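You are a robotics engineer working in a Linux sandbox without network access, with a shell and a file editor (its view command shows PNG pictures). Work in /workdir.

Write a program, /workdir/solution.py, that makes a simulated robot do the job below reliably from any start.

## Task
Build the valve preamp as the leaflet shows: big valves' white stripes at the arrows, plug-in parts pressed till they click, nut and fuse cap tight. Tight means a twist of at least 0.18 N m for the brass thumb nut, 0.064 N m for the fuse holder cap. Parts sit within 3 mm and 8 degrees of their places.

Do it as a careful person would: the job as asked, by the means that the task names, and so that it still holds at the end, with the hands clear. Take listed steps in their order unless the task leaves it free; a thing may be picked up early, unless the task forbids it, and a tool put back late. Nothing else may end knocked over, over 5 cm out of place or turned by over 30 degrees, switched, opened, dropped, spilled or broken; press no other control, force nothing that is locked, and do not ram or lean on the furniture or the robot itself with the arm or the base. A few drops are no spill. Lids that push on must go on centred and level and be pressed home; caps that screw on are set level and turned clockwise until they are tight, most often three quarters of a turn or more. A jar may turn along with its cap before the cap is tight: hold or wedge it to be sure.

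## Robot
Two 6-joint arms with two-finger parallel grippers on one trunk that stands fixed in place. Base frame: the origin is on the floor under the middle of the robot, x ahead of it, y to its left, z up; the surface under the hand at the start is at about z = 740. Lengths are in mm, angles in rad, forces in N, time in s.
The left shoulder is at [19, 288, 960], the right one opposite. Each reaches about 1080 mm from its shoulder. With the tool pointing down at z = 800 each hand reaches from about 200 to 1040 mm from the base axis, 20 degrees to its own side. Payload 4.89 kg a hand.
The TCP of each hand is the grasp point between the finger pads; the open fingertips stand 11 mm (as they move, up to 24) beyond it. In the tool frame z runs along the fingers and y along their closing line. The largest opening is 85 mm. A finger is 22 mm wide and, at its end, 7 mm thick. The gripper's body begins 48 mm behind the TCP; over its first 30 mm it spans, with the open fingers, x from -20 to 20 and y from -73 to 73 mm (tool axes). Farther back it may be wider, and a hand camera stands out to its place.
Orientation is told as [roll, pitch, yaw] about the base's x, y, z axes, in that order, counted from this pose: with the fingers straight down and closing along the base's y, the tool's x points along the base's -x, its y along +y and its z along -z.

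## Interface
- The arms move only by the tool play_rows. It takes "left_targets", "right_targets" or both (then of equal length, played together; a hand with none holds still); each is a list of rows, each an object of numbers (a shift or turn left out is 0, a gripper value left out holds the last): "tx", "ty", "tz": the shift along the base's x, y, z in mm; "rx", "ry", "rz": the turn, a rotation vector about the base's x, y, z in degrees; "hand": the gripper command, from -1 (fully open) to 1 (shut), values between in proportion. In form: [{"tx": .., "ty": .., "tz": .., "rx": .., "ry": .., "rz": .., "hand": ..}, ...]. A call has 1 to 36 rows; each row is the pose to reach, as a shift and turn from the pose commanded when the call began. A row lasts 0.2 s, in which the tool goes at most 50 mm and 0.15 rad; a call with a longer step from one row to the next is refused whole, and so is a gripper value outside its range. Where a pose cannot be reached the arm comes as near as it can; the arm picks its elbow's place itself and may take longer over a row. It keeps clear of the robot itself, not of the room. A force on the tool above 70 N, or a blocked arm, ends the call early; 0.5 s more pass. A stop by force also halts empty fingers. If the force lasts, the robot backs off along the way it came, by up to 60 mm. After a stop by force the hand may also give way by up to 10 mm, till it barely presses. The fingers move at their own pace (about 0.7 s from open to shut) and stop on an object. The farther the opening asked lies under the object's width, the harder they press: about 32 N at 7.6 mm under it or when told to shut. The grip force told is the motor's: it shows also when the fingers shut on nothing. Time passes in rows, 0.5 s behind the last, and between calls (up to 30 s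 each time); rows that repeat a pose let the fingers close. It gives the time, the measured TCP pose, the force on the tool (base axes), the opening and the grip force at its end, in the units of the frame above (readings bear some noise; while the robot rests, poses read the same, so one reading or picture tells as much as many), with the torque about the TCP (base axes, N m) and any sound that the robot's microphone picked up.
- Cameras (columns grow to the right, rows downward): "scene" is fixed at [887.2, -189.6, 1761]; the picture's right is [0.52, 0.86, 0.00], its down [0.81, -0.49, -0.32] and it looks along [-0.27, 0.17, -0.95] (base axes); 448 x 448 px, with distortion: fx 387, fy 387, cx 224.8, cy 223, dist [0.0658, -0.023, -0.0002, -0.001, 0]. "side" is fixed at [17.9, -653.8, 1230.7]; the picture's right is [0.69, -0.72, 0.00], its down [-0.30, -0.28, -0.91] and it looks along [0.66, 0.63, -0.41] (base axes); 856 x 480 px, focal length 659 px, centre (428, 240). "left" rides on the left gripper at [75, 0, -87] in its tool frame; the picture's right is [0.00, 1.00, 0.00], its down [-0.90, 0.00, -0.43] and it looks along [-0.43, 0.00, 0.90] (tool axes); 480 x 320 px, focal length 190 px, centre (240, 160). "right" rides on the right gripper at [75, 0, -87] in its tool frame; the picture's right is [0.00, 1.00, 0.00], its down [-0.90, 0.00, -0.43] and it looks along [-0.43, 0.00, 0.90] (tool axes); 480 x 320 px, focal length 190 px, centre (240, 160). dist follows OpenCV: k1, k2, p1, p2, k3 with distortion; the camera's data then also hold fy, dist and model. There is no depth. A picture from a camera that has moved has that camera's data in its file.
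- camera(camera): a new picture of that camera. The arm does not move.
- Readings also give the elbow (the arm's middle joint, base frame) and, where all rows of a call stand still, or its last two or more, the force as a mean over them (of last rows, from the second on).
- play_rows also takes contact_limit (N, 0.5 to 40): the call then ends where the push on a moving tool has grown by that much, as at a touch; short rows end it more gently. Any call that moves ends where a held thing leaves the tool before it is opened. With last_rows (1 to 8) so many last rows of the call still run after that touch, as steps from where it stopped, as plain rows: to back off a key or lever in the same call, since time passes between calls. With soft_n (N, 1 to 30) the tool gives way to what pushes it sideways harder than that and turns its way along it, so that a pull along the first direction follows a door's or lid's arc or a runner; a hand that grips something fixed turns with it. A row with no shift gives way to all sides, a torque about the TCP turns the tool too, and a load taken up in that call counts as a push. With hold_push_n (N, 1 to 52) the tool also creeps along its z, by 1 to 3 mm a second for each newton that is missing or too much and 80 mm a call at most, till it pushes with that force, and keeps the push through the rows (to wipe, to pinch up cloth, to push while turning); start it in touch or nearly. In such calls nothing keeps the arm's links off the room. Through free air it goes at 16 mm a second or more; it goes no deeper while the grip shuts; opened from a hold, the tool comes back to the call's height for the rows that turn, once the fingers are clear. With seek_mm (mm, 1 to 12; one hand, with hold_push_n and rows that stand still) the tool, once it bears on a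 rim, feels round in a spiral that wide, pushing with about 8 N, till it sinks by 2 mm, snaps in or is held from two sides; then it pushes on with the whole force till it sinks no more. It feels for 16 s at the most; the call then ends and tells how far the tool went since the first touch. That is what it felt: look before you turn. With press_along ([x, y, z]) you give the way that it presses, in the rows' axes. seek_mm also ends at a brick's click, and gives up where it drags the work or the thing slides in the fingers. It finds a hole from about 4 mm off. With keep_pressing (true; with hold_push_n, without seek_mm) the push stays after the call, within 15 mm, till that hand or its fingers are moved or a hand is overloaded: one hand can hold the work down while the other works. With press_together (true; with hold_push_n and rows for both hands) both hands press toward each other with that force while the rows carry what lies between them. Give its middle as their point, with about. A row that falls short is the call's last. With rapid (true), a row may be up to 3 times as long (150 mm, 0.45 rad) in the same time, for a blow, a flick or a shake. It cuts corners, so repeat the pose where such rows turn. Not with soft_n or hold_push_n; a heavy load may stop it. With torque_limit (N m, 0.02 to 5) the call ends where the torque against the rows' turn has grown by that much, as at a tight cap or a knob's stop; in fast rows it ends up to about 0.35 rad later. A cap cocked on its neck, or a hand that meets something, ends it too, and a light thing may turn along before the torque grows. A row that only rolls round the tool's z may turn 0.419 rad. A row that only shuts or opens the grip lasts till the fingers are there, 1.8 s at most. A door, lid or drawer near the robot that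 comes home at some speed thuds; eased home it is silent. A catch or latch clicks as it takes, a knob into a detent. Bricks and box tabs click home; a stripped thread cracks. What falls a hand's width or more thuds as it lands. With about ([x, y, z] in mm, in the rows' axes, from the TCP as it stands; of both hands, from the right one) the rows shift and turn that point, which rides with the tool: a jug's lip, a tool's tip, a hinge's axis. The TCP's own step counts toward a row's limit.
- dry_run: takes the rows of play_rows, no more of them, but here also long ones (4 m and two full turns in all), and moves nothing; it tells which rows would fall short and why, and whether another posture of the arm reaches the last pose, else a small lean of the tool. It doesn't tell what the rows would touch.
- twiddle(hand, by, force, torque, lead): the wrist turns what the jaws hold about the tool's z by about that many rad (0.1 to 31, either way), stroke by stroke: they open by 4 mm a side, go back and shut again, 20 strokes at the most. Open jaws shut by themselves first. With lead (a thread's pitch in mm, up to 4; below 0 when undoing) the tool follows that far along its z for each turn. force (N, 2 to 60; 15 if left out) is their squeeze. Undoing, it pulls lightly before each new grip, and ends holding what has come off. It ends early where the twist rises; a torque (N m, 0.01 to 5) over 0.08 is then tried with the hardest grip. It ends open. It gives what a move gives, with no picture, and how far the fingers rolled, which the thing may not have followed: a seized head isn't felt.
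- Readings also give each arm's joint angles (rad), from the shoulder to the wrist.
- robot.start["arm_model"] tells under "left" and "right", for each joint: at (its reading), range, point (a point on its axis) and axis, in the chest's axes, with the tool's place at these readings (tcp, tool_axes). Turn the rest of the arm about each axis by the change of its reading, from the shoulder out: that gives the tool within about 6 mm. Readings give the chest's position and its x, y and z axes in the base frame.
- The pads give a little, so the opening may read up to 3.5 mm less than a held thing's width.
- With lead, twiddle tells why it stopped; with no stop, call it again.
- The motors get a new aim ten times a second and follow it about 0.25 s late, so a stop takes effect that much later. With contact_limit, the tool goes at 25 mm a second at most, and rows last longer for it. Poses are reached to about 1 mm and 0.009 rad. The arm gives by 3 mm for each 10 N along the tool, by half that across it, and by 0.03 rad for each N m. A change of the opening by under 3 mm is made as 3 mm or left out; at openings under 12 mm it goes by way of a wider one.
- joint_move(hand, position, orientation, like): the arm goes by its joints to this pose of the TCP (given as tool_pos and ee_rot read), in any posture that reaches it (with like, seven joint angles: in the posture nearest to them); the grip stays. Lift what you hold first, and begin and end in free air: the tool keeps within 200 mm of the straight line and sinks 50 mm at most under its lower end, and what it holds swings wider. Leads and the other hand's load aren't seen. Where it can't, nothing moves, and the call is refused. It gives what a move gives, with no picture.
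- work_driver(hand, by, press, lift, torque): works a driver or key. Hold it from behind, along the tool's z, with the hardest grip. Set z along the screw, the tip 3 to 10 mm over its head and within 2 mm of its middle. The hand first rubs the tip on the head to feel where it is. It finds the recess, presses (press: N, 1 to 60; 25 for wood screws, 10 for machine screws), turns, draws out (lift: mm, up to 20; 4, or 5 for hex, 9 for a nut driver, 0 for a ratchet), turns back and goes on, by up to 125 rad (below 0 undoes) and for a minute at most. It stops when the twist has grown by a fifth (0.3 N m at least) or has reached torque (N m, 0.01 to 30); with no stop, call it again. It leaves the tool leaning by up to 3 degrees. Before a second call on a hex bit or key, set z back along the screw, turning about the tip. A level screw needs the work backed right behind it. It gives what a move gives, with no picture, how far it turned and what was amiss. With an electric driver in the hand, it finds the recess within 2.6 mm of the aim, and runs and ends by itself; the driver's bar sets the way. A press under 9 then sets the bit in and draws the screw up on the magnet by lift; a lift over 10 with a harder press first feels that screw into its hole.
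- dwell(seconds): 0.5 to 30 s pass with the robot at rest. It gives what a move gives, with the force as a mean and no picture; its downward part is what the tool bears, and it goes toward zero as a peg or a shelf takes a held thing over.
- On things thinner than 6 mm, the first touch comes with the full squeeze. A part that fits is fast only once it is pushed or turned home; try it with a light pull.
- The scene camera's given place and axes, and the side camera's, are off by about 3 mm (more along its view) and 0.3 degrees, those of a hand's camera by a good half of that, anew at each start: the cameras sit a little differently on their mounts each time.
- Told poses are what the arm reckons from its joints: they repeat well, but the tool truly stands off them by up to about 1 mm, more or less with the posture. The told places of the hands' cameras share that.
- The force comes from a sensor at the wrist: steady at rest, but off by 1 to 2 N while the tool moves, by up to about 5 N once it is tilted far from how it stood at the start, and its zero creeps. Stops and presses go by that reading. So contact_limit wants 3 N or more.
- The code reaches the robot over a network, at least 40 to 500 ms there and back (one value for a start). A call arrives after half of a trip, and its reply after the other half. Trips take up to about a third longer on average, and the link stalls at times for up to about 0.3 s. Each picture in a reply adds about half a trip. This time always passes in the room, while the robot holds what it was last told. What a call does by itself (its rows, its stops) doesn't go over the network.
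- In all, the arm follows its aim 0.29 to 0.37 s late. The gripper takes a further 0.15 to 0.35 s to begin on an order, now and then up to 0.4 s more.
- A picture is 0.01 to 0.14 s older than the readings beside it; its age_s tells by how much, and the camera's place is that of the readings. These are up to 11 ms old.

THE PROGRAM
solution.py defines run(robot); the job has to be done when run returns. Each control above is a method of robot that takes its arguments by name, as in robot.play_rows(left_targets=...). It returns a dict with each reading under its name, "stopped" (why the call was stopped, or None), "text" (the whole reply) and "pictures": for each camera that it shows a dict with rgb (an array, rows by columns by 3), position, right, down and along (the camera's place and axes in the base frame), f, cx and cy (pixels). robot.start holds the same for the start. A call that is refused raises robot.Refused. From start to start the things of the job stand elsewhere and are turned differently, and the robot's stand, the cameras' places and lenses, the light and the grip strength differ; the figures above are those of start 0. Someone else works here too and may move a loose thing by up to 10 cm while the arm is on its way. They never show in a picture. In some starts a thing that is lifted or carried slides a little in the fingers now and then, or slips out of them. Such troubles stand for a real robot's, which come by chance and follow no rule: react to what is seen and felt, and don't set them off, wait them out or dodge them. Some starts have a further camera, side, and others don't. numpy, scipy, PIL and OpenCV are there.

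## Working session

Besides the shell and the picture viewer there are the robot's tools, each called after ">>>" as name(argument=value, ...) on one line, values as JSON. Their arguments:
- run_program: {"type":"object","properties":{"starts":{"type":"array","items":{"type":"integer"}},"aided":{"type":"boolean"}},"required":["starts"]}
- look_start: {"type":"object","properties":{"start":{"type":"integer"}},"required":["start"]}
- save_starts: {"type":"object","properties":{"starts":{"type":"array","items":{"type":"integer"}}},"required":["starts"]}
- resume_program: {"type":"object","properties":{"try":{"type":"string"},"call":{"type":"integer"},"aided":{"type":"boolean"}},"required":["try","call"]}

Start 0 reads:
t: 0.0
left_tool_pos: [545.1, 130.0, 1065.2]
left_ee_rot: [0.0, 0.0, 0.0]
left_wrist_force: [0.0, 0.0, 0.0]
left_torque: [0.0, 0.0, 0.0]
left_gripper_width: 85.1
left_gripper_force: 0.0
left_joint angles: [0.3, 0.152, 0.0, 1.607, 1.758, 1.571, 0.3]
left_elbow: [119.0, 394.0, 1380.1]
right_tool_pos: [501.4, -249.9, 1069.4]
right_ee_rot: [0.0, 0.0, 0.0]
right_wrist_force: [0.0, 0.0, 0.0]
right_torque: [0.0, 0.0, 0.0]
right_gripper_width: 85.1
right_gripper_force: 0.0
right_joint angles: [0.08, -0.073, 0.0, 1.829, 1.756, 1.571, 0.08]
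right_elbow: [28.1, -416.0, 1384.0]
chest position: [-0.1, -0.0, 960.0]
chest axes: [[1.0, 0.0, 0.0], [0.0, 1.0, 0.0], [0.0, 0.0, 1.0]]
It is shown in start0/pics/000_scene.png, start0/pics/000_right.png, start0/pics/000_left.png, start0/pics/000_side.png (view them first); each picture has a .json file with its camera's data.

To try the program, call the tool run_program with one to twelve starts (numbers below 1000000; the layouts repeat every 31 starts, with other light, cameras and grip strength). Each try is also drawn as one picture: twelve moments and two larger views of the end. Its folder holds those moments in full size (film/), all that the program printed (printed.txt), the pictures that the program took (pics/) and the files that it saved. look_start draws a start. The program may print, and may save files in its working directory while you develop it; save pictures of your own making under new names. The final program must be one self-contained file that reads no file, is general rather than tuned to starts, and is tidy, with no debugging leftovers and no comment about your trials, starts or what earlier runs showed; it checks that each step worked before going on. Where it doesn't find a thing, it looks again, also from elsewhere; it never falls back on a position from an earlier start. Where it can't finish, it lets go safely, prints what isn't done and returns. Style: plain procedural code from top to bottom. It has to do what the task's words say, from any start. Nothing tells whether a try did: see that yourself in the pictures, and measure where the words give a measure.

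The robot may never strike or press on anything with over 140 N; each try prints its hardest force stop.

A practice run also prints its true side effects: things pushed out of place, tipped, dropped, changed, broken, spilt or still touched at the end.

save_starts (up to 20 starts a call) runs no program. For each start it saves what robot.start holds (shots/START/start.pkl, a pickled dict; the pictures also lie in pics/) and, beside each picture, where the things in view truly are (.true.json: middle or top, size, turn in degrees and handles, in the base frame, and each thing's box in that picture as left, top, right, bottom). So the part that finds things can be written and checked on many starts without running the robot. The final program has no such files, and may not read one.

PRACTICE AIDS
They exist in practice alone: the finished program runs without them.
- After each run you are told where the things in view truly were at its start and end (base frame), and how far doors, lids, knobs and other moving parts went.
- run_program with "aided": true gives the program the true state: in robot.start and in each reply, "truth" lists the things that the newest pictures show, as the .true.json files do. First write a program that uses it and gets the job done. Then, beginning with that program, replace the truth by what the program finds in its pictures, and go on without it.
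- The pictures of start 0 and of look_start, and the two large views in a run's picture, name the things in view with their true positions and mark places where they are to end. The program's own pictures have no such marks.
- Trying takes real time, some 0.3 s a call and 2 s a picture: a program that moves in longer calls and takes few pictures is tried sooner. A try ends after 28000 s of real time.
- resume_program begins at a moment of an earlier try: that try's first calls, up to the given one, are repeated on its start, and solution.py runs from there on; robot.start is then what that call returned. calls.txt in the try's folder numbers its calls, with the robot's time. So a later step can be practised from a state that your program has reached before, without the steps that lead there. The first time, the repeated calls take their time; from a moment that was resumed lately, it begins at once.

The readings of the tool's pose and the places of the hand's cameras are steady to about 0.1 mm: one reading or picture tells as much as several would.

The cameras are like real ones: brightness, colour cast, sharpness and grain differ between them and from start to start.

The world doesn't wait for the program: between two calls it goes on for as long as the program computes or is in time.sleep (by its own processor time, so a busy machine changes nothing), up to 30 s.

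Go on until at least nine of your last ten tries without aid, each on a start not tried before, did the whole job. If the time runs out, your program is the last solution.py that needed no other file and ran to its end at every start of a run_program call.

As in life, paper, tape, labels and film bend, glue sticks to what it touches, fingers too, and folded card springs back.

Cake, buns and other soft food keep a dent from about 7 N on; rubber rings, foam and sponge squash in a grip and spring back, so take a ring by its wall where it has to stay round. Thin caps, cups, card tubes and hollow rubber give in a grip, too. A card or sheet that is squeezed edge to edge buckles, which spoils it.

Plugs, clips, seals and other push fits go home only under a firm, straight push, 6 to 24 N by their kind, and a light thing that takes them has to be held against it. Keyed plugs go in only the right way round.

```bash
cd /workdir; ls -laR . | head -50; for f in start0/pics/*.json; do echo $f; cat $f; echo; done; nproc; free -g; python3 -c "import cv2, scipy, numpy, sys; print(cv2.__version__, scipy.__version__, numpy.__version__, sys.version)"; pip list 2>/dev/null
```

```text
.:
total 16
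drwxr-xr-x  4 agent agent 4096 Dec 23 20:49 .
drwxr-xr-x 22 root  root  4096 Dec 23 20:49 ..
drwxr-xr-x  2 agent agent 4096 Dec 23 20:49 pics
drwxr-xr-x  3 agent agent 4096 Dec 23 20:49 start0

./pics:
total 8
drwxr-xr-x 2 agent agent 4096 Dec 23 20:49 .
drwxr-xr-x 4 agent agent 4096 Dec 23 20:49 ..

./start0:
total 12
drwxr-xr-x 3 agent agent 4096 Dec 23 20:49 .
drwxr-xr-x 4 agent agent 4096 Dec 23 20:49 ..
drwxr-xr-x 2 agent agent 4096 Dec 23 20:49 pics

./start0/pics:
total 1520
drwxr-xr-x 2 agent agent   4096 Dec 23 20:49 .
drwxr-xr-x 3 agent agent   4096 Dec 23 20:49 ..
-rw-r--r-- 1 agent agent    194 Jan  1  1970 000_left.json
-rw-r--r-- 1 agent agent 259907 Jan  1  1970 000_left.png
-rw-r--r-- 1 agent agent    194 Jan  1  1970 000_right.json
-rw-r--r-- 1 agent agent 265217 Jan  1  1970 000_right.png
-rw-r--r-- 1 agent agent    273 Jan  1  1970 000_scene.json
-rw-r--r-- 1 agent agent 330153 Jan  1  1970 000_scene.png
-rw-r--r-- 1 agent agent    195 Jan  1  1970 000_side.json
-rw-r--r-- 1 agent agent 668535 Jan  1  1970 000_side.png
start0/pics/000_left.json
{"position": [470.7, 129.3, 1152.4], "right": [0.0006, 1.0, 0.0001], "down": [0.9032, -0.0006, 0.4294], "along": [0.4294, -0.0002, -0.9032], "f": 189.9, "cx": 240.0, "cy": 160.0, "age_s": 0.018}
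start0/pics/000_right.json
{"position": [427.0, -248.6, 1156.1], "right": [0.0006, 1.0, 0.0005], "down": [0.9034, -0.0008, 0.4289], "along": [0.4289, 0.0001, -0.9034], "f": 189.9, "cx": 240.0, "cy": 160.0, "age_s": 0.016}
start0/pics/000_scene.json
{"position": [887.2, -189.6, 1761.0], "right": [0.5169, 0.856, 0.0], "down": [0.8109, -0.4897, -0.3203], "along": [-0.2742, 0.1656, -0.9473], "f": 387.0, "cx": 224.8, "cy": 223.0, "fy": 387.0, "dist": [0.0658, -0.023, -0.0002, -0.001, 0], "model": "radial", "age_s": 0.092}
start0/pics/000_side.json
{"position": [17.9, -653.8, 1230.7], "right": [0.6903, -0.7235, 0.0], "down": [-0.2966, -0.283, -0.9121], "along": [0.6599, 0.6296, -0.4099], "f": 659.4, "cx": 428.0, "cy": 240.0, "age_s": 0.072}
2
               total        used        free      shared  buff/cache   available
Mem:               3           0           3           0           0           3
Swap:              0           0           0
4.12.0 1.16.1 2.3.5 3.13.15 (main, Aug  5 2026, 12:25:43) [GCC 15.3.0]
```

View /workdir/start0/pics/000_scene.png

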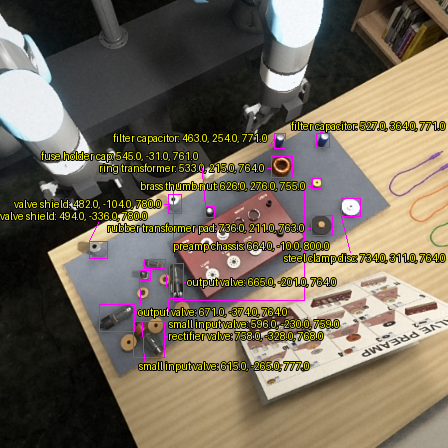

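View /workdir/start0/pics/000_right.png

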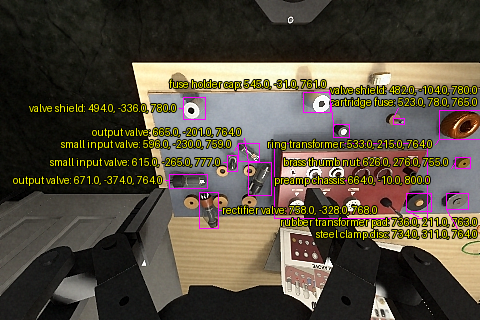

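View /workdir/start0/pics/000_left.png

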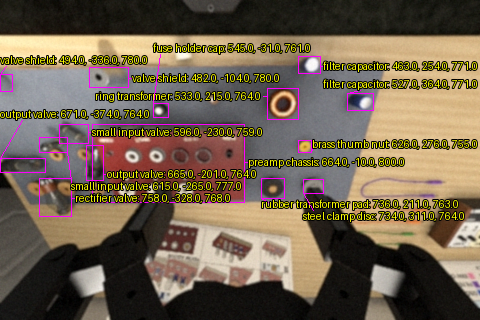

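View /workdir/start0/pics/000_side.png

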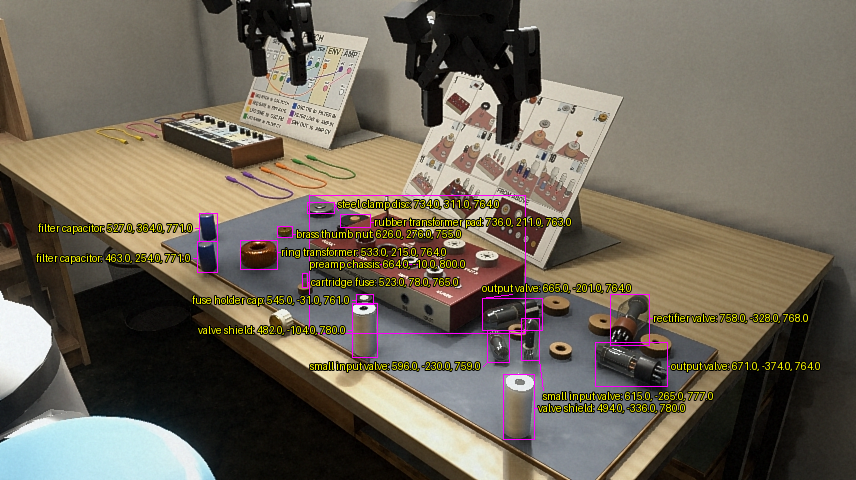

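>>> save_starts(starts=[0,1,2,3,4,5,6,7,8,9,10,11,12,13,14,15,16,17,18,19])

```text
shots/0: start.pkl, pics/000_scene.true.json, pics/000_right.true.json, pics/000_left.true.json, pics/000_side.true.json
shots/1: start.pkl, pics/000_scene.true.json, pics/000_right.true.json, pics/000_left.true.json, pics/000_side.true.json
shots/2: start.pkl, pics/000_scene.true.json, pics/000_right.true.json, pics/000_left.true.json, pics/000_side.true.json
shots/3: start.pkl, pics/000_scene.true.json, pics/000_right.true.json, pics/000_left.true.json, pics/000_side.true.json
shots/4: start.pkl, pics/000_scene.true.json, pics/000_right.true.json, pics/000_left.true.json, pics/000_side.true.json
shots/5: start.pkl, pics/000_scene.true.json, pics/000_right.true.json, pics/000_left.true.json, pics/000_side.true.json
shots/6: start.pkl, pics/000_scene.true.json, pics/000_right.true.json, pics/000_left.true.json, pics/000_side.true.json
shots/7: start.pkl, pics/000_scene.true.json, pics/000_right.true.json, pics/000_left.true.json, pics/000_side.true.json
shots/8: start.pkl, pics/000_scene.true.json, pics/000_right.true.json, pics/000_left.true.json, pics/000_side.true.json
shots/9: start.pkl, pics/000_scene.true.json, pics/000_right.true.json, pics/000_left.true.json, pics/000_side.true.json
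shots/10: start.pkl, pics/000_scene.true.json, pics/000_right.true.json, pics/000_left.true.json, pics/000_side.true.json
shots/11: start.pkl, pics/000_scene.true.json, pics/000_right.true.json, pics/000_left.true.json, pics/000_side.true.json
shots/12: start.pkl, pics/000_scene.true.json, pics/000_right.true.json, pics/000_left.true.json, pics/000_side.true.json
shots/13: start.pkl, pics/000_scene.true.json, pics/000_right.true.json, pics/000_left.true.json, pics/000_side.true.json
shots/14: start.pkl, pics/000_scene.true.json, pics/000_right.true.json, pics/000_left.true.json, pics/000_side.true.json
shots/15: start.pkl, pics/000_scene.true.json, pics/000_right.true.json, pics/000_left.true.json, pics/000_side.true.json
shots/16: start.pkl, pics/000_scene.true.json, pics/000_right.true.json, pics/000_left.true.json, pics/000_side.true.json
shots/17: start.pkl, pics/000_scene.true.json, pics/000_right.true.json, pics/000_left.true.json, pics/000_side.true.json
shots/18: start.pkl, pics/000_scene.true.json, pics/000_right.true.json, pics/000_left.true.json, pics/000_side.true.json
shots/19: start.pkl, pics/000_scene.true.json, pics/000_right.true.json, pics/000_left.true.json, pics/000_side.true.json
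```

>>> save_starts(starts=[20,21,22,23,24,25,26,27,28,29,30])

```text
shots/20: start.pkl, pics/000_scene.true.json, pics/000_right.true.json, pics/000_left.true.json, pics/000_side.true.json
shots/21: start.pkl, pics/000_scene.true.json, pics/000_right.true.json, pics/000_left.true.json, pics/000_side.true.json
shots/22: start.pkl, pics/000_scene.true.json, pics/000_right.true.json, pics/000_left.true.json, pics/000_side.true.json
shots/23: start.pkl, pics/000_scene.true.json, pics/000_right.true.json, pics/000_left.true.json, pics/000_side.true.json
shots/24: start.pkl, pics/000_scene.true.json, pics/000_right.true.json, pics/000_left.true.json, pics/000_side.true.json
shots/25: start.pkl, pics/000_scene.true.json, pics/000_right.true.json, pics/000_left.true.json, pics/000_side.true.json
shots/26: start.pkl, pics/000_scene.true.json, pics/000_right.true.json, pics/000_left.true.json, pics/000_side.true.json
shots/27: start.pkl, pics/000_scene.true.json, pics/000_right.true.json, pics/000_left.true.json, pics/000_side.true.json
shots/28: start.pkl, pics/000_scene.true.json, pics/000_right.true.json, pics/000_left.true.json, pics/000_side.true.json
shots/29: start.pkl, pics/000_scene.true.json, pics/000_right.true.json, pics/000_left.true.json, pics/000_side.true.json
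shots/30: start.pkl, pics/000_scene.true.json, pics/000_right.true.json, pics/000_left.true.json, pics/000_side.true.json
```

```bash
cd /workdir; ls -la shots/0 shots/0/pics; cat shots/0/pics/000_scene.true.json; echo; python3 -c "
import pickle
d=pickle.load(open('shots/0/start.pkl','rb'))
for k,v in d.items():
    if k=='pictures':
        for c,p in v.items(): print(c,{a:(b if a!='rgb' else b.shape) for a,b in p.items()})
    else: print(k,repr(v))
"
```

```text
shots/0:
total 2712
drwxr-xr-x  3 agent agent    4096 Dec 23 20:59 .
drwxr-xr-x 33 agent agent    4096 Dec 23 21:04 ..
drwxr-xr-x  2 agent agent    4096 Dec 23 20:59 pics
-rw-r--r--  1 agent agent 2761458 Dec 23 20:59 start.pkl

shots/0/pics:
total 1516
drwxr-xr-x 2 agent agent   4096 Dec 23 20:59 .
drwxr-xr-x 3 agent agent   4096 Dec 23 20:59 ..
-rw-r--r-- 1 agent agent    194 Jan  1  1970 000_left.json
-rw-r--r-- 1 agent agent 246410 Jan  1  1970 000_left.png
-rw-r--r-- 1 agent agent   2768 Jan  1  1970 000_left.true.json
-rw-r--r-- 1 agent agent    194 Jan  1  1970 000_right.json
-rw-r--r-- 1 agent agent 259523 Jan  1  1970 000_right.png
-rw-r--r-- 1 agent agent   2760 Jan  1  1970 000_right.true.json
-rw-r--r-- 1 agent agent    273 Jan  1  1970 000_scene.json
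-rw-r--r-- 1 agent agent 320301 Jan  1  1970 000_scene.png
-rw-r--r-- 1 agent agent   2789 Jan  1  1970 000_scene.true.json
-rw-r--r-- 1 agent agent    195 Jan  1  1970 000_side.json
-rw-r--r-- 1 agent agent 672708 Jan  1  1970 000_side.png
-rw-r--r-- 1 agent agent   2820 Jan  1  1970 000_side.true.json
{"time_s": 0.0, "things": [{"name": "preamp chassis", "centre": [664.0, -10.0, 800.0], "size": [300.0, 170.0, 102.0], "yaw": -89.0, "tilt": 0, "foot_top_z": [749.0, 851.0], "box": [173, 187, 304, 300]}, {"name": "rubber transformer pad", "centre": [736.0, 211.0, 763.0], "size": [56.0, 53.0, 4.0], "yaw": -89.0, "tilt": 0, "foot_top_z": [761.0, 765.0], "box": [311, 215, 332, 235]}, {"name": "ring transformer", "centre": [533.0, 215.0, 764.0], "size": [58.0, 58.0, 30.0], "yaw": 138.0, "tilt": 0, "foot_top_z": [749.0, 779.0], "box": [271, 156, 292, 177]}, {"name": "steel clamp disc", "centre": [734.0, 311.0, 764.0], "size": [50.0, 48.0, 6.0], "yaw": -89.0, "tilt": 0, "foot_top_z": [761.0, 767.0], "box": [341, 198, 360, 216]}, {"name": "cartridge fuse", "centre": [523.0, 78.0, 765.0], "size": [6.0, 6.0, 32.0], "yaw": -89.0, "tilt": 0, "foot_top_z": [749.0, 781.0]}, {"name": "brass thumb nut", "centre": [626.0, 276.0, 755.0], "size": [26.0, 26.0, 13.0], "yaw": -175.0, "tilt": 0, "foot_top_z": [749.0, 762.0], "box": [312, 178, 321, 188]}, {"name": "rectifier valve", "centre": [758.0, -328.0, 768.0], "size": [42.0, 42.0, 104.0], "yaw": 98.0, "tilt": 84, "foot_top_z": [734.0, 803.0], "box": [133, 321, 164, 357]}, {"name": "output valve", "centre": [665.0, -201.0, 764.0], "size": [31.0, 31.0, 90.0], "yaw": 69.0, "tilt": 91, "foot_top_z": [742.0, 786.0], "box": [169, 263, 183, 298]}, {"name": "output valve", "centre": [671.0, -374.0, 764.0], "size": [31.0, 31.0, 90.0], "yaw": -178.0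, "tilt": 91, "foot_top_z": [745.0, 783.0], "box": [99, 304, 134, 331]}, {"name": "small input valve", "centre": [596.0, -230.0, 759.0], "size": [21.0, 21.0, 56.0], "yaw": 140.0, "tilt": 90, "foot_top_z": [744.0, 774.0], "box": [144, 259, 165, 268]}, {"name": "valve shield", "centre": [482.0, -104.0, 780.0], "size": [29.0, 29.0, 62.0], "yaw": -92.0, "tilt": 0, "foot_top_z": [749.0, 811.0], "box": [168, 194, 181, 213]}, {"name": "small input valve", "centre": [615.0, -265.0, 777.0], "size": [21.0, 21.0, 56.0], "yaw": -12.0, "tilt": 0, "foot_top_z": [749.0, 805.0], "box": [139, 270, 150, 280]}, {"name": "valve shield", "centre": [494.0, -336.0, 780.0], "size": [29.0, 29.0, 62.0], "yaw": 23.0, "tilt": 0, "foot_top_z": [749.0, 811.0], "box": [89, 241, 107, 258]}, {"name": "filter capacitor", "centre": [463.0, 254.0, 771.0], "size": [25.0, 25.0, 44.0], "yaw": 168.0, "tilt": 0, "foot_top_z": [749.0, 793.0], "box": [274, 133, 285, 148]}, {"name": "filter capacitor", "centre": [527.0, 364.0, 771.0], "size": [25.0, 25.0, 44.0], "yaw": 98.0, "tilt": 0, "foot_top_z": [749.0, 793.0], "box": [316, 133, 329, 147]}, {"name": "fuse holder cap", "centre": [545.0, -31.0, 761.0], "size": [23.0, 23.0, 24.0], "yaw": -64.0, "tilt": 0, "foot_top_z": [749.0, 773.0], "box": [205, 206, 214, 217]}]}
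stopped None
text 't: 0.0\nleft_tool_pos: [545.1, 130.0, 1065.2]\nleft_ee_rot: [0.0, 0.0, 0.0]\nleft_wrist_force: [0.0, 0.0, 0.0]\nleft_torque: [0.0, 0.0, 0.0]\nleft_gripper_width: 85.1\nleft_gripper_force: 0.0\nleft_joint angles: [0.3, 0.152, 0.0, 1.607, 1.758, 1.571, 0.3]\nleft_elbow: [119.0, 394.0, 1380.1]\nright_tool_pos: [501.4, -249.9, 1069.4]\nright_ee_rot: [0.0, 0.0, 0.0]\nright_wrist_force: [0.0, 0.0, 0.0]\nright_torque: [0.0, 0.0, 0.0]\nright_gripper_width: 85.1\nright_gripper_force: 0.0\nright_joint angles: [0.08, -0.073, 0.0, 1.829, 1.756, 1.571, 0.08]\nright_elbow: [28.1, -416.0, 1384.0]\nchest position: [-0.1, -0.0, 960.0]\nchest axes: [[1.0, 0.0, 0.0], [0.0, 1.0, 0.0], [0.0, 0.0, 1.0]]'
t 0.0
left_tool_pos [545.1, 130.0, 1065.2]
left_ee_rot [0.0, 0.0, 0.0]
left_wrist_force [0.0, 0.0, 0.0]
left_torque [0.0, 0.0, 0.0]
left_gripper_width 85.1
left_gripper_force 0.0
left_joint angles [0.3, 0.152, 0.0, 1.607, 1.758, 1.571, 0.3]
left_elbow [119.0, 394.0, 1380.1]
right_tool_pos [501.4, -249.9, 1069.4]
right_ee_rot [0.0, 0.0, 0.0]
right_wrist_force [0.0, 0.0, 0.0]
right_torque [0.0, 0.0, 0.0]
right_gripper_width 85.1
right_gripper_force 0.0
right_joint angles [0.08, -0.073, 0.0, 1.829, 1.756, 1.571, 0.08]
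right_elbow [28.1, -416.0, 1384.0]
chest position [-0.1, -0.0, 960.0]
chest axes [[1.0, 0.0, 0.0], [0.0, 1.0, 0.0], [0.0, 0.0, 1.0]]
scene {'position': array([ 887.2, -189.6, 1761. ]), 'right': array([0.5169, 0.856 , 0.    ]), 'down': array([ 0.8109, -0.4897, -0.3203]), 'along': array([-0.2742,  0.1656, -0.9473]), 'f': 387.0, 'cx': 224.8, 'cy': 223.0, 'fy': 387.0, 'dist': array([ 0.0658, -0.023 , -0.0002, -0.001 ,  0.    ]), 'model': 'radial', 'age_s': 0.092, 'rgb': (448, 448, 3)}
right {'position': array([ 427. , -248.6, 1156.1]), 'right': array([6.e-04, 1.e+00, 5.e-04]), 'down': array([ 9.034e-01, -8.000e-04,  4.289e-01]), 'along': array([ 4.289e-01,  1.000e-04, -9.034e-01]), 'f': 189.9, 'cx': 240.0, 'cy': 160.0, 'age_s': 0.016, 'rgb': (320, 480, 3)}
left {'position': array([ 470.7,  129.3, 1152.4]), 'right': array([6.e-04, 1.e+00, 1.e-04]), 'down': array([ 9.032e-01, -6.000e-04,  4.294e-01]), 'along': array([ 4.294e-01, -2.000e-04, -9.032e-01]), 'f': 189.9, 'cx': 240.0, 'cy': 160.0, 'age_s': 0.018, 'rgb': (320, 480, 3)}
side {'position': array([  17.9, -653.8, 1230.7]), 'right': array([ 0.6903, -0.7235,  0.    ]), 'down': array([-0.2966, -0.283 , -0.9121]), 'along': array([ 0.6599,  0.6296, -0.4099]), 'f': 659.4, 'cx': 428.0, 'cy': 240.0, 'age_s': 0.072, 'rgb': (480, 856, 3)}
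arm_model {'left': {'at': [0.2995, 0.15097, 0.0, 1.60675, 1.75824, 1.57045, 0.2995], 'range': [[-2.96706, 2.96706], [-1.65806, 1.95477], [0.0, 0.0], [0.03491, 2.86234], [-1.15192, 4.76475], [-2.96706, 2.96706], [-3.05433, 3.05433]], 'point': [[60.0, 420.0, 0.0], [19.3, 288.1, 0.0], [19.3, 288.1, 0.0], [119.0, 394.4, 420.2], [487.1, 280.8, 347.3], [449.6, 159.5, 347.3], [545.2, 129.9, 247.3]], 'axis': [[0.0, 0.0, -1.0], [0.295, 0.9555, 0.0], [0.0, 0.0, 0.0], [0.295, 0.9555, 0.0], [-0.295, -0.9555, 0.0], [0.9555, -0.295, 0.0004], [-0.0003, 0.0005, 1.0]], 'slides': [False, False, False, False, False, False, False], 'tcp': [545.2, 129.9, 105.3], 'tool_axes': [[-1.0, 0.0, -0.0003], [0.0, 1.0, -0.0005], [0.0003, -0.0005, -1.0]]}, 'right': {'at': [0.08063, -0.07348, 0.0, 1.82998, 1.75615, 1.57062, 0.08063], 'range': [[-2.96706, 2.96706], [-1.65806, 1.95477], [0.0, 0.0], [0.03491, 2.86234], [-1.15192, 4.76475], [-2.96706, 2.96706], [-3.05433, 3.05433]], 'point': [[60.0, -420.0, 0.0], [48.9, -282.5, 0.0], [48.9, -282.5, 0.0], [28.3, -415.5, 423.9], [412.3, -384.5, 351.5], [402.1, -257.9, 351.5], [501.7, -249.8, 251.5]], 'axis': [[0.0, 0.0, 1.0], [-0.0806, 0.9967, 0.0], [0.0, 0.0, 0.0], [-0.0806, 0.9967, 0.0], [0.0806, -0.9967, 0.0], [-0.9967, -0.0806, 0.0002], [-0.0002, 0.0001, -1.0]], 'slides': [False, False, False, False, False, False, False], 'tcp': [501.7, -249.8, 109.5], 'tool_axes': [[-1.0, -0.0001, 0.0002], [-0.0001, 1.0, 0.0001], [-0.0002, 0.0001, -1.0]]}}
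```

```bash
cd /workdir; mkdir -p tmp; cat > zoom.py <<'E'
import sys,cv2
f=sys.argv[1]; im=cv2.imread(f)
if len(sys.argv)>3:
    l,t,r,b=map(int,sys.argv[3:7]); im=im[t:b,l:r]
s=float(sys.argv[2])
im=cv2.resize(im,None,fx=s,fy=s,interpolation=cv2.INTER_CUBIC)
cv2.imwrite(sys.argv[7] if len(sys.argv)>7 else 'tmp/z.png',im)
E
python3 zoom.py shots/0/pics/000_side.png 2.6 150 60 730 480 tmp/a.png
python3 zoom.py shots/0/pics/000_right.png 3 100 40 480 320 tmp/b.png
python3 - <<'E'
import json
for s in range(31):
    T={}
    for c in ['scene','left','right','side']:
        try: d=json.load(open(f'shots/{s}/pics/000_{c}.true.json'))
        except: continue
        for t in d['things']: T[(t['name'],tuple(t['centre']))]=t
    print(s,' | '.join(f"{t['name'].split()[0][:4]}{t['name'].split()[-1][:3]} {t['centre'][0]:.0f},{t['centre'][1]:.0f},{t['foot_top_z'][0]:.0f} y{t['yaw']:.0f}"+(f" T{t['tilt']}" if t['tilt'] else '') for t in T.values()))
E
```

```text
0 preacha 664,-10,749 y-89 | rubbpad 736,211,761 y-89 | ringtra 533,215,749 y138 | steedis 734,311,761 y-89 | cartfus 523,78,749 y-89 | brasnut 626,276,749 y-175 | rectval 758,-328,734 y98 T84 | outpval 665,-201,742 y69 T91 | outpval 671,-374,745 y-178 T91 | smalval 596,-230,744 y140 T90 | valvshi 482,-104,749 y-92 | smalval 615,-265,749 y-12 | valvshi 494,-336,749 y23 | filtcap 463,254,749 y168 | filtcap 527,364,749 y98 | fusecap 545,-31,749 y-64
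1 preacha 465,-60,749 y-90 | rubbpad 540,160,761 y-90 | ringtra 256,241,737 y-60 T15 | steedis 540,260,761 y-90 | cartfus 325,30,749 y-90 | brasnut 475,322,749 y98 | rectval 529,-352,743 y-150 T77 | outpval 569,-278,745 y-5 T91 | outpval 576,-485,744 y-168 T90 | smalval 496,-279,749 y-167 | valvshi 370,-247,749 y135 | smalval 394,-333,749 y-40 | valvshi 286,-197,749 y-127 | filtcap 635,271,738 y88 T90 | filtcap 340,196,749 y-105 | fusecap 266,-39,749 y21
2 preacha 681,-40,749 y-135 | rubbpad 889,63,761 y-135 | ringtra 887,162,749 y48 | steedis 960,134,761 y-135 | cartfus 645,123,749 y-135 | brasnut 886,260,749 y-167 | rectval 476,-272,738 y149 T85 | outpval 541,-172,743 y-154 T92 | outpval 437,-371,745 y-146 T91 | smalval 515,-178,751 y-135 | valvshi 504,-336,749 y140 | smalval 444,-173,744 y21 T90 | valvshi 453,-31,749 y-177 | filtcap 1006,180,749 y141 | filtcap 772,191,749 y120 | fusecap 552,66,749 y-126
3 preacha 515,40,749 y-90 | rubbpad 590,260,761 y-90 | ringtra 310,290,736 y-44 T18 | steedis 590,360,761 y-90 | brasnut 481,283,749 y-75 | rectval 505,-329,734 y86 T85 | outpval 630,-186,745 y-153 T91 | outpval 653,-351,740 y174 | smalval 518,-189,749 y79 | valvshi 683,-279,736 y97 T90 | smalval 456,-291,749 y-33 | valvshi 411,-362,749 y-13 | filtcap 366,388,749 y-67 | filtcap 369,162,749 y-6 | fusecap 299,61,736 y-95 T88 | largkno 639,107,749 y-145
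4 preacha 567,88,749 y-91 | rubbpad 644,307,761 y-91 | ringtra 356,122,738 y-15 T15 | steedis 646,407,761 y-91 | cartfus 428,179,749 y-91 | brasnut 464,367,749 y-118 | rectval 669,-131,738 y162 T84 | outpval 723,-60,736 y149 T91 | outpval 667,-291,745 y-24 T91 | smalval 599,-100,749 y-150 | valvshi 561,-287,749 y-87 | smalval 493,-176,749 y34 | valvshi 415,-120,749 y-131 | filtcap 734,180,738 y90 T90 | filtcap 441,235,749 y137 | fusecap 427,99,749 y-91
5 preacha 469,-59,749 y-91 | rubbpad 546,160,761 y-91 | ringtra 363,186,749 y109 | steedis 547,260,761 y-91 | cartfus 330,32,749 y-91 | brasnut 485,239,749 y-46 | rectval 542,-387,739 y-94 T84 | outpval 537,-274,750 y-121 | outpval 468,-420,745 y165 T91 | smalval 414,-245,749 y161 | valvshi 635,-429,736 y-87 T90 | smalval 352,-375,749 y110 | valvshi 629,-282,733 y89 T90 | filtcap 283,131,749 y149 | filtcap 536,351,749 y61 | fusecap 274,-41,749 y26
6 preacha 461,6,749 y-90 | rubbpad 538,226,761 y-90 | ringtra 290,316,749 y162 | steedis 538,326,761 y-90 | cartfus 322,97,749 y-90 | brasnut 377,300,749 y-94 | rectval 614,-278,730 y-122 T97 | outpval 479,-216,745 y19 T91 | outpval 582,-354,741 y58 T94 | smalval 392,-214,749 y-21 | valvshi 549,-411,749 y-103 | smalval 435,-249,749 y-113 | valvshi 457,-401,749 y-121 | filtcap 265,245,749 y-102 | filtcap 335,55,749 y-30 | fusecap 281,50,749 y-73
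7 preacha 567,35,749 y-91 | rubbpad 646,254,761 y-91 | ringtra 373,80,749 y1 | steedis 647,354,761 y-91 | cartfus 429,127,749 y-91 | brasnut 487,313,749 y85 | rectval 743,-285,726 y141 T84 | outpval 633,-181,750 y-121 | outpval 734,-364,733 y35 T91 | smalval 526,-197,749 y-69 | valvshi 448,-153,749 y-55 | smalval 588,-255,749 y168 | valvshi 403,-77,749 y-40 | filtcap 436,396,749 y-109 | filtcap 425,328,749 y92 | fusecap 339,23,736 y-91 T88
8 preacha 470,-57,749 y-91 | rubbpad 549,161,761 y-91 | ringtra 468,347,749 y-143 | steedis 551,261,761 y-91 | cartfus 331,35,749 y-91 | brasnut 363,313,749 y86 | rectval 589,-335,742 y5 T84 | outpval 474,-256,748 y-144 T91 | outpval 491,-407,748 y-16 T91 | smalval 433,-305,749 y77 | valvshi 306,-343,749 y-109 | smalval 401,-385,749 y139 | valvshi 591,-412,749 y22 | filtcap 236,101,735 y90 T90 | filtcap 352,186,749 y92 | fusecap 250,-74,736 y-80 T88
9 preacha 515,-60,749 y-90 | rubbpad 590,160,761 y-90 | ringtra 324,160,749 y40 | steedis 590,260,761 y-90 | cartfus 375,30,749 y-90 | brasnut 437,316,749 y0 | rectval 585,-350,750 y-50 | outpval 748,-332,739 y-12 T91 | outpval 646,-417,744 y-110 T90 | smalval 505,-252,749 y119 | valvshi 318,-254,749 y4 | smalval 512,-369,749 y-76 | valvshi 334,-75,749 y173 | filtcap 516,285,749 y71 | filtcap 644,129,749 y101 | fusecap 346,-30,749 y136
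10 preacha 512,67,749 y-94 | rubbpad 540,310,761 y-90 | ringtra 259,109,737 y-109 T18 | steedis 540,410,761 y-90 | cartfus 325,180,749 y-90 | brasnut 409,450,749 y-59 | rectval 570,-190,738 y38 T85 | outpval 612,-132,731 y-92 T102 | outpval 601,-258,740 y98 | smalval 487,-170,749 y-113 | valvshi 414,-239,749 y164 | smalval 475,-234,749 y-72 | valvshi 300,9,749 y-70 | filtcap 360,173,749 y66 | filtcap 286,430,749 y-131 | fusecap 372,94,749 y3
11 preacha 513,-46,749 y-92 | rubbpad 594,172,761 y-92 | ringtra 495,215,749 y104 | steedis 597,272,761 y-92 | cartfus 376,48,749 y-92 | brasnut 397,269,749 y37 | rectval 533,-318,738 y139 T85 | outpval 646,-251,740 y24 | outpval 555,-481,740 y16 | smalval 539,-241,746 y113 T90 | valvshi 328,53,749 y-11 | smalval 459,-360,749 y-169 | valvshi 326,-185,749 y118 | filtcap 681,-20,735 y90 T90 | filtcap 586,344,749 y-38 | fusecap 324,1,749 y-68
12 preacha 671,4,749 y-89 | rubbpad 744,225,761 y-89 | ringtra 607,230,749 y-137 | steedis 743,325,761 y-89 | cartfus 531,93,749 y-89 | brasnut 637,380,749 y-140 | rectval 774,-332,733 y-112 T83 | outpval 685,-187,743 y58 T92 | outpval 754,-425,740 y170 | smalval 608,-232,749 y-180 | valvshi 616,-187,749 y-120 | smalval 665,-322,749 y-54 | valvshi 521,-309,749 y47 | filtcap 497,326,749 y102 | filtcap 645,312,749 y-86 | fusecap 550,-3,749 y-127
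13 preacha 491,56,749 y97 | rubbpad 540,260,761 y-90 | ringtra 497,450,749 y158 | steedis 540,360,761 y-90 | cartfus 325,130,749 y-90 | brasnut 384,392,749 y43 | rectval 663,-261,725 y-26 T85 | outpval 605,-173,740 y-35 | outpval 655,-336,732 y-143 T91 | smalval 525,-211,749 y-1 | valvshi 385,-360,749 y-167 | smalval 476,-236,749 y-120 | valvshi 304,-150,749 y-72 | filtcap 469,276,749 y-34 | filtcap 385,440,749 y173 | fusecap 328,82,749 y167
14 preacha 549,95,749 y-91 | rubbpad 627,315,761 y-91 | ringtra 493,301,749 y19 | steedis 628,415,761 y-91 | cartfus 410,187,749 y-91 | brasnut 488,461,749 y85 | rectval 661,-172,734 y-158 T84 | outpval 584,-124,742 y176 T91 | outpval 626,-331,735 y34 T107 | smalval 468,-109,749 y-21 | valvshi 357,45,749 y-120 | smalval 465,-227,749 y-150 | valvshi 673,-37,749 y-75 | filtcap 360,140,749 y-65 | filtcap 667,179,749 y128 | fusecap 428,148,749 y-114
15 preacha 465,-110,749 y-90 | rubbpad 540,110,761 y-90 | ringtra 313,-104,749 y-98 | steedis 540,210,761 y-90 | cartfus 325,-20,749 y-90 | brasnut 467,176,749 y26 | rectval 535,-400,750 y-50 | outpval 605,-358,740 y19 | outpval 476,-491,748 y-56 T91 | smalval 407,-300,749 y135 | valvshi 330,-379,749 y-64 | smalval 428,-424,749 y87 | valvshi 322,-472,749 y178 | filtcap 450,252,749 y177 | filtcap 322,244,749 y40 | fusecap 239,-120,736 y79 T88
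16 preacha 462,-56,749 y-89 | rubbpad 532,166,761 y-89 | ringtra 565,346,749 y39 | steedis 529,266,761 y-89 | cartfus 320,31,749 y-89 | brasnut 329,278,749 y29 | rectval 634,-338,729 y-171 T85 | outpval 626,-270,732 y100 T99 | outpval 487,-481,744 y176 T90 | smalval 447,-271,751 y-89 | valvshi 372,-254,749 y6 | smalval 366,-313,749 y0 | valvshi 331,-183,749 y87 | filtcap 279,304,749 y-174 | filtcap 584,153,749 y-92 | fusecap 310,-78,749 y44
17 preacha 495,14,749 y-98 | rubbpad 553,213,761 y-92 | ringtra 324,152,749 y69 | steedis 557,312,761 y-92 | cartfus 333,91,749 y-92 | brasnut 499,321,749 y69 | rectval 528,-297,750 y-52 | outpval 579,-227,747 y33 T92 | outpval 591,-375,740 y161 | smalval 480,-237,749 y36 | valvshi 378,-410,749 y-60 | smalval 423,-351,749 y178 | valvshi 339,-172,749 y80 | filtcap 423,267,749 y-130 | filtcap 395,345,749 y-99 | fusecap 302,-8,749 y-15
18 preacha 616,59,749 y-90 | rubbpad 693,278,761 y-90 | ringtra 407,109,738 y108 T15 | steedis 693,378,761 y-90 | cartfus 477,150,749 y-90 | brasnut 525,444,749 y-168 | rectval 703,-198,740 y92 T84 | outpval 675,-117,742 y-72 T91 | outpval 619,-307,745 y11 T91 | smalval 532,-150,749 y9 | valvshi 474,21,749 y167 | smalval 559,-208,749 y-167 | valvshi 491,-301,749 y-88 | filtcap 612,315,749 y59 | filtcap 769,233,738 y-91 T90 | fusecap 476,103,749 y96
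19 preacha 616,6,749 y91 | rubbpad 640,210,761 y-90 | ringtra 411,373,749 y117 | steedis 640,310,761 y-90 | cartfus 425,80,749 y-90 | brasnut 502,323,749 y-27 | rectval 635,-300,750 y-50 | outpval 547,-167,745 y103 T91 | outpval 574,-382,744 y-166 T91 | smalval 465,-219,749 y104 | valvshi 396,-217,749 y-25 | smalval 485,-356,746 y-26 T90 | valvshi 430,-255,745 y-21 T90 | filtcap 451,170,749 y79 | filtcap 371,52,749 y18 | fusecap 400,-28,749 y135
20 preacha 464,-77,749 y-96 | rubbpad 532,163,761 y-90 | ringtra 303,-118,749 y84 | steedis 532,263,761 y-90 | cartfus 318,31,749 y-90 | brasnut 370,195,749 y76 | rectval 558,-395,738 y-120 T84 | outpval 530,-273,750 y-120 | outpval 545,-460,748 y120 T91 | smalval 475,-262,749 y-93 | valvshi 341,-417,749 y-15 | smalval 457,-383,749 y49 | valvshi 465,-318,749 y-25 | filtcap 279,109,749 y-64 | filtcap 266,289,749 y48 | fusecap 313,-9,749 y53
21 preacha 487,-34,749 y-107 | rubbpad 524,209,761 y-88 | ringtra 295,258,749 y82 | steedis 521,309,761 y-88 | cartfus 313,72,749 y-88 | brasnut 376,282,749 y158 | rectval 604,-350,731 y-93 T73 | outpval 602,-250,740 y-71 | outpval 474,-436,748 y175 T90 | smalval 443,-229,751 y-88 | valvshi 295,-360,749 y93 | smalval 417,-359,749 y-104 | valvshi 477,-321,749 y-45 | filtcap 377,387,749 y141 | filtcap 264,180,749 y-151 | fusecap 316,-8,749 y-88
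22 preacha 457,40,749 y-89 | rubbpad 552,265,761 y-92 | ringtra 344,434,749 y10 | steedis 555,365,761 y-92 | cartfus 334,141,749 y-92 | brasnut 413,388,749 y-15 | rectval 492,-255,734 y9 T85 | outpval 604,-196,740 y-3 | outpval 462,-356,745 y101 T91 | smalval 410,-188,749 y-48 | valvshi 305,-215,749 y-134 | smalval 408,-253,749 y24 | valvshi 328,-285,749 y-121 | filtcap 303,344,749 y63 | filtcap 470,434,749 y96 | fusecap 331,61,749 y-92
23 preacha 521,96,749 y-91 | rubbpad 601,314,761 y-91 | ringtra 519,339,749 y33 | steedis 604,414,761 y-91 | cartfus 383,190,749 y-91 | brasnut 462,501,749 y-78 | rectval 583,-195,750 y-51 | outpval 650,-120,740 y108 | outpval 617,-311,748 y-58 T91 | smalval 473,-105,749 y113 | valvshi 400,-90,749 y-4 | smalval 456,-173,749 y-82 | valvshi 367,-205,749 y51 | filtcap 437,391,749 y-112 | filtcap 390,425,749 y-69 | fusecap 334,102,749 y-162
24 preacha 567,-8,749 y-90 | rubbpad 641,212,761 y-90 | ringtra 406,148,749 y-4 | steedis 641,312,761 y-90 | cartfus 426,81,749 y-90 | brasnut 510,327,749 y71 | rectval 805,-302,733 y14 T84 | outpval 690,-247,741 y-68 T90 | outpval 705,-390,740 y-80 | smalval 530,-250,749 y17 | valvshi 407,-36,749 y88 | smalval 589,-370,749 y-93 | valvshi 378,-293,749 y-14 | filtcap 725,229,735 y89 T90 | filtcap 722,363,735 y90 T90 | fusecap 454,-14,749 y-70
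25 preacha 563,-110,749 y-91 | rubbpad 642,108,761 y-91 | ringtra 692,294,749 y-79 | steedis 644,208,761 y-91 | cartfus 425,-18,749 y-91 | brasnut 458,169,749 y56 | rectval 701,-293,730 y121 T100 | outpval 588,-344,746 y-159 T91 | outpval 552,-455,747 y-57 T91 | smalval 539,-325,751 y-91 | valvshi 578,-518,749 y-132 | smalval 513,-377,749 y-130 | valvshi 486,-307,749 y85 | filtcap 615,293,749 y-124 | filtcap 446,44,749 y77 | fusecap 390,-114,749 y-157
26 preacha 565,-10,749 y-90 | rubbpad 640,210,761 y-90 | ringtra 391,298,749 y-161 | steedis 640,310,761 y-90 | cartfus 425,80,749 y-90 | brasnut 508,298,749 y163 | rectval 636,-336,740 y70 T84 | outpval 635,-225,750 y-120 | outpval 570,-374,748 y-136 T91 | smalval 510,-269,749 y85 | valvshi 448,-191,749 y60 | smalval 502,-347,749 y-87 | valvshi 374,-160,749 y113 | filtcap 414,375,749 y116 | filtcap 692,349,749 y158 | fusecap 425,0,749 y-90
27 preacha 521,44,749 y-88 | rubbpad 589,266,761 y-88 | ringtra 418,402,749 y-44 | steedis 587,366,761 y-88 | cartfus 378,130,749 y-88 | brasnut 482,246,749 y149 | rectval 656,-292,726 y-115 T77 | outpval 552,-177,743 y31 T91 | outpval 560,-319,745 y-150 T91 | smalval 488,-188,749 y85 | valvshi 372,-116,749 y-83 | smalval 486,-301,749 y-129 | valvshi 434,-358,749 y26 | filtcap 336,352,749 y90 | filtcap 371,309,749 y-85 | fusecap 391,86,749 y27
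28 preacha 465,90,749 y-90 | rubbpad 540,310,761 y-90 | ringtra 444,490,749 y-136 | steedis 540,410,761 y-90 | cartfus 325,180,749 y-90 | brasnut 372,470,749 y-170 | rectval 706,-226,732 y145 T84 | outpval 573,-99,748 y4 T91 | outpval 545,-345,740 y60 | smalval 468,-134,749 y138 | valvshi 394,-167,749 y-179 | smalval 499,-187,749 y82 | valvshi 475,-238,749 y-103 | filtcap 230,36,738 y-88 T90 | filtcap 364,313,749 y-149 | fusecap 325,100,749 y-90
29 preacha 565,-10,749 y-90 | rubbpad 640,210,761 y-90 | ringtra 375,181,749 y9 | steedis 640,310,761 y-90 | cartfus 425,80,749 y-90 | brasnut 441,247,749 y121 | rectval 590,-341,738 y-21 T85 | outpval 736,-175,732 y-127 T92 | outpval 693,-395,744 y-126 T89 | smalval 523,-201,749 y-106 | valvshi 377,-281,749 y-17 | smalval 565,-275,749 y-88 | valvshi 610,-268,749 y104 | filtcap 683,371,749 y-114 | filtcap 376,19,749 y-51 | fusecap 425,0,749 y-90
30 preacha 520,40,749 y-89 | rubbpad 592,261,761 y-89 | ringtra 338,367,749 y87 | steedis 590,361,761 y-89 | cartfus 378,128,749 y-89 | brasnut 439,390,749 y-94 | rectval 612,-213,738 y-91 T85 | outpval 701,-165,738 y-19 T91 | outpval 541,-375,744 y-66 T92 | smalval 466,-162,749 y131 | valvshi 376,-107,749 y-169 | smalval 505,-307,749 y-20 | valvshi 421,-282,749 y10 | filtcap 645,167,749 y-170 | filtcap 466,346,749 y-65 | fusecap 371,37,749 y152
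```

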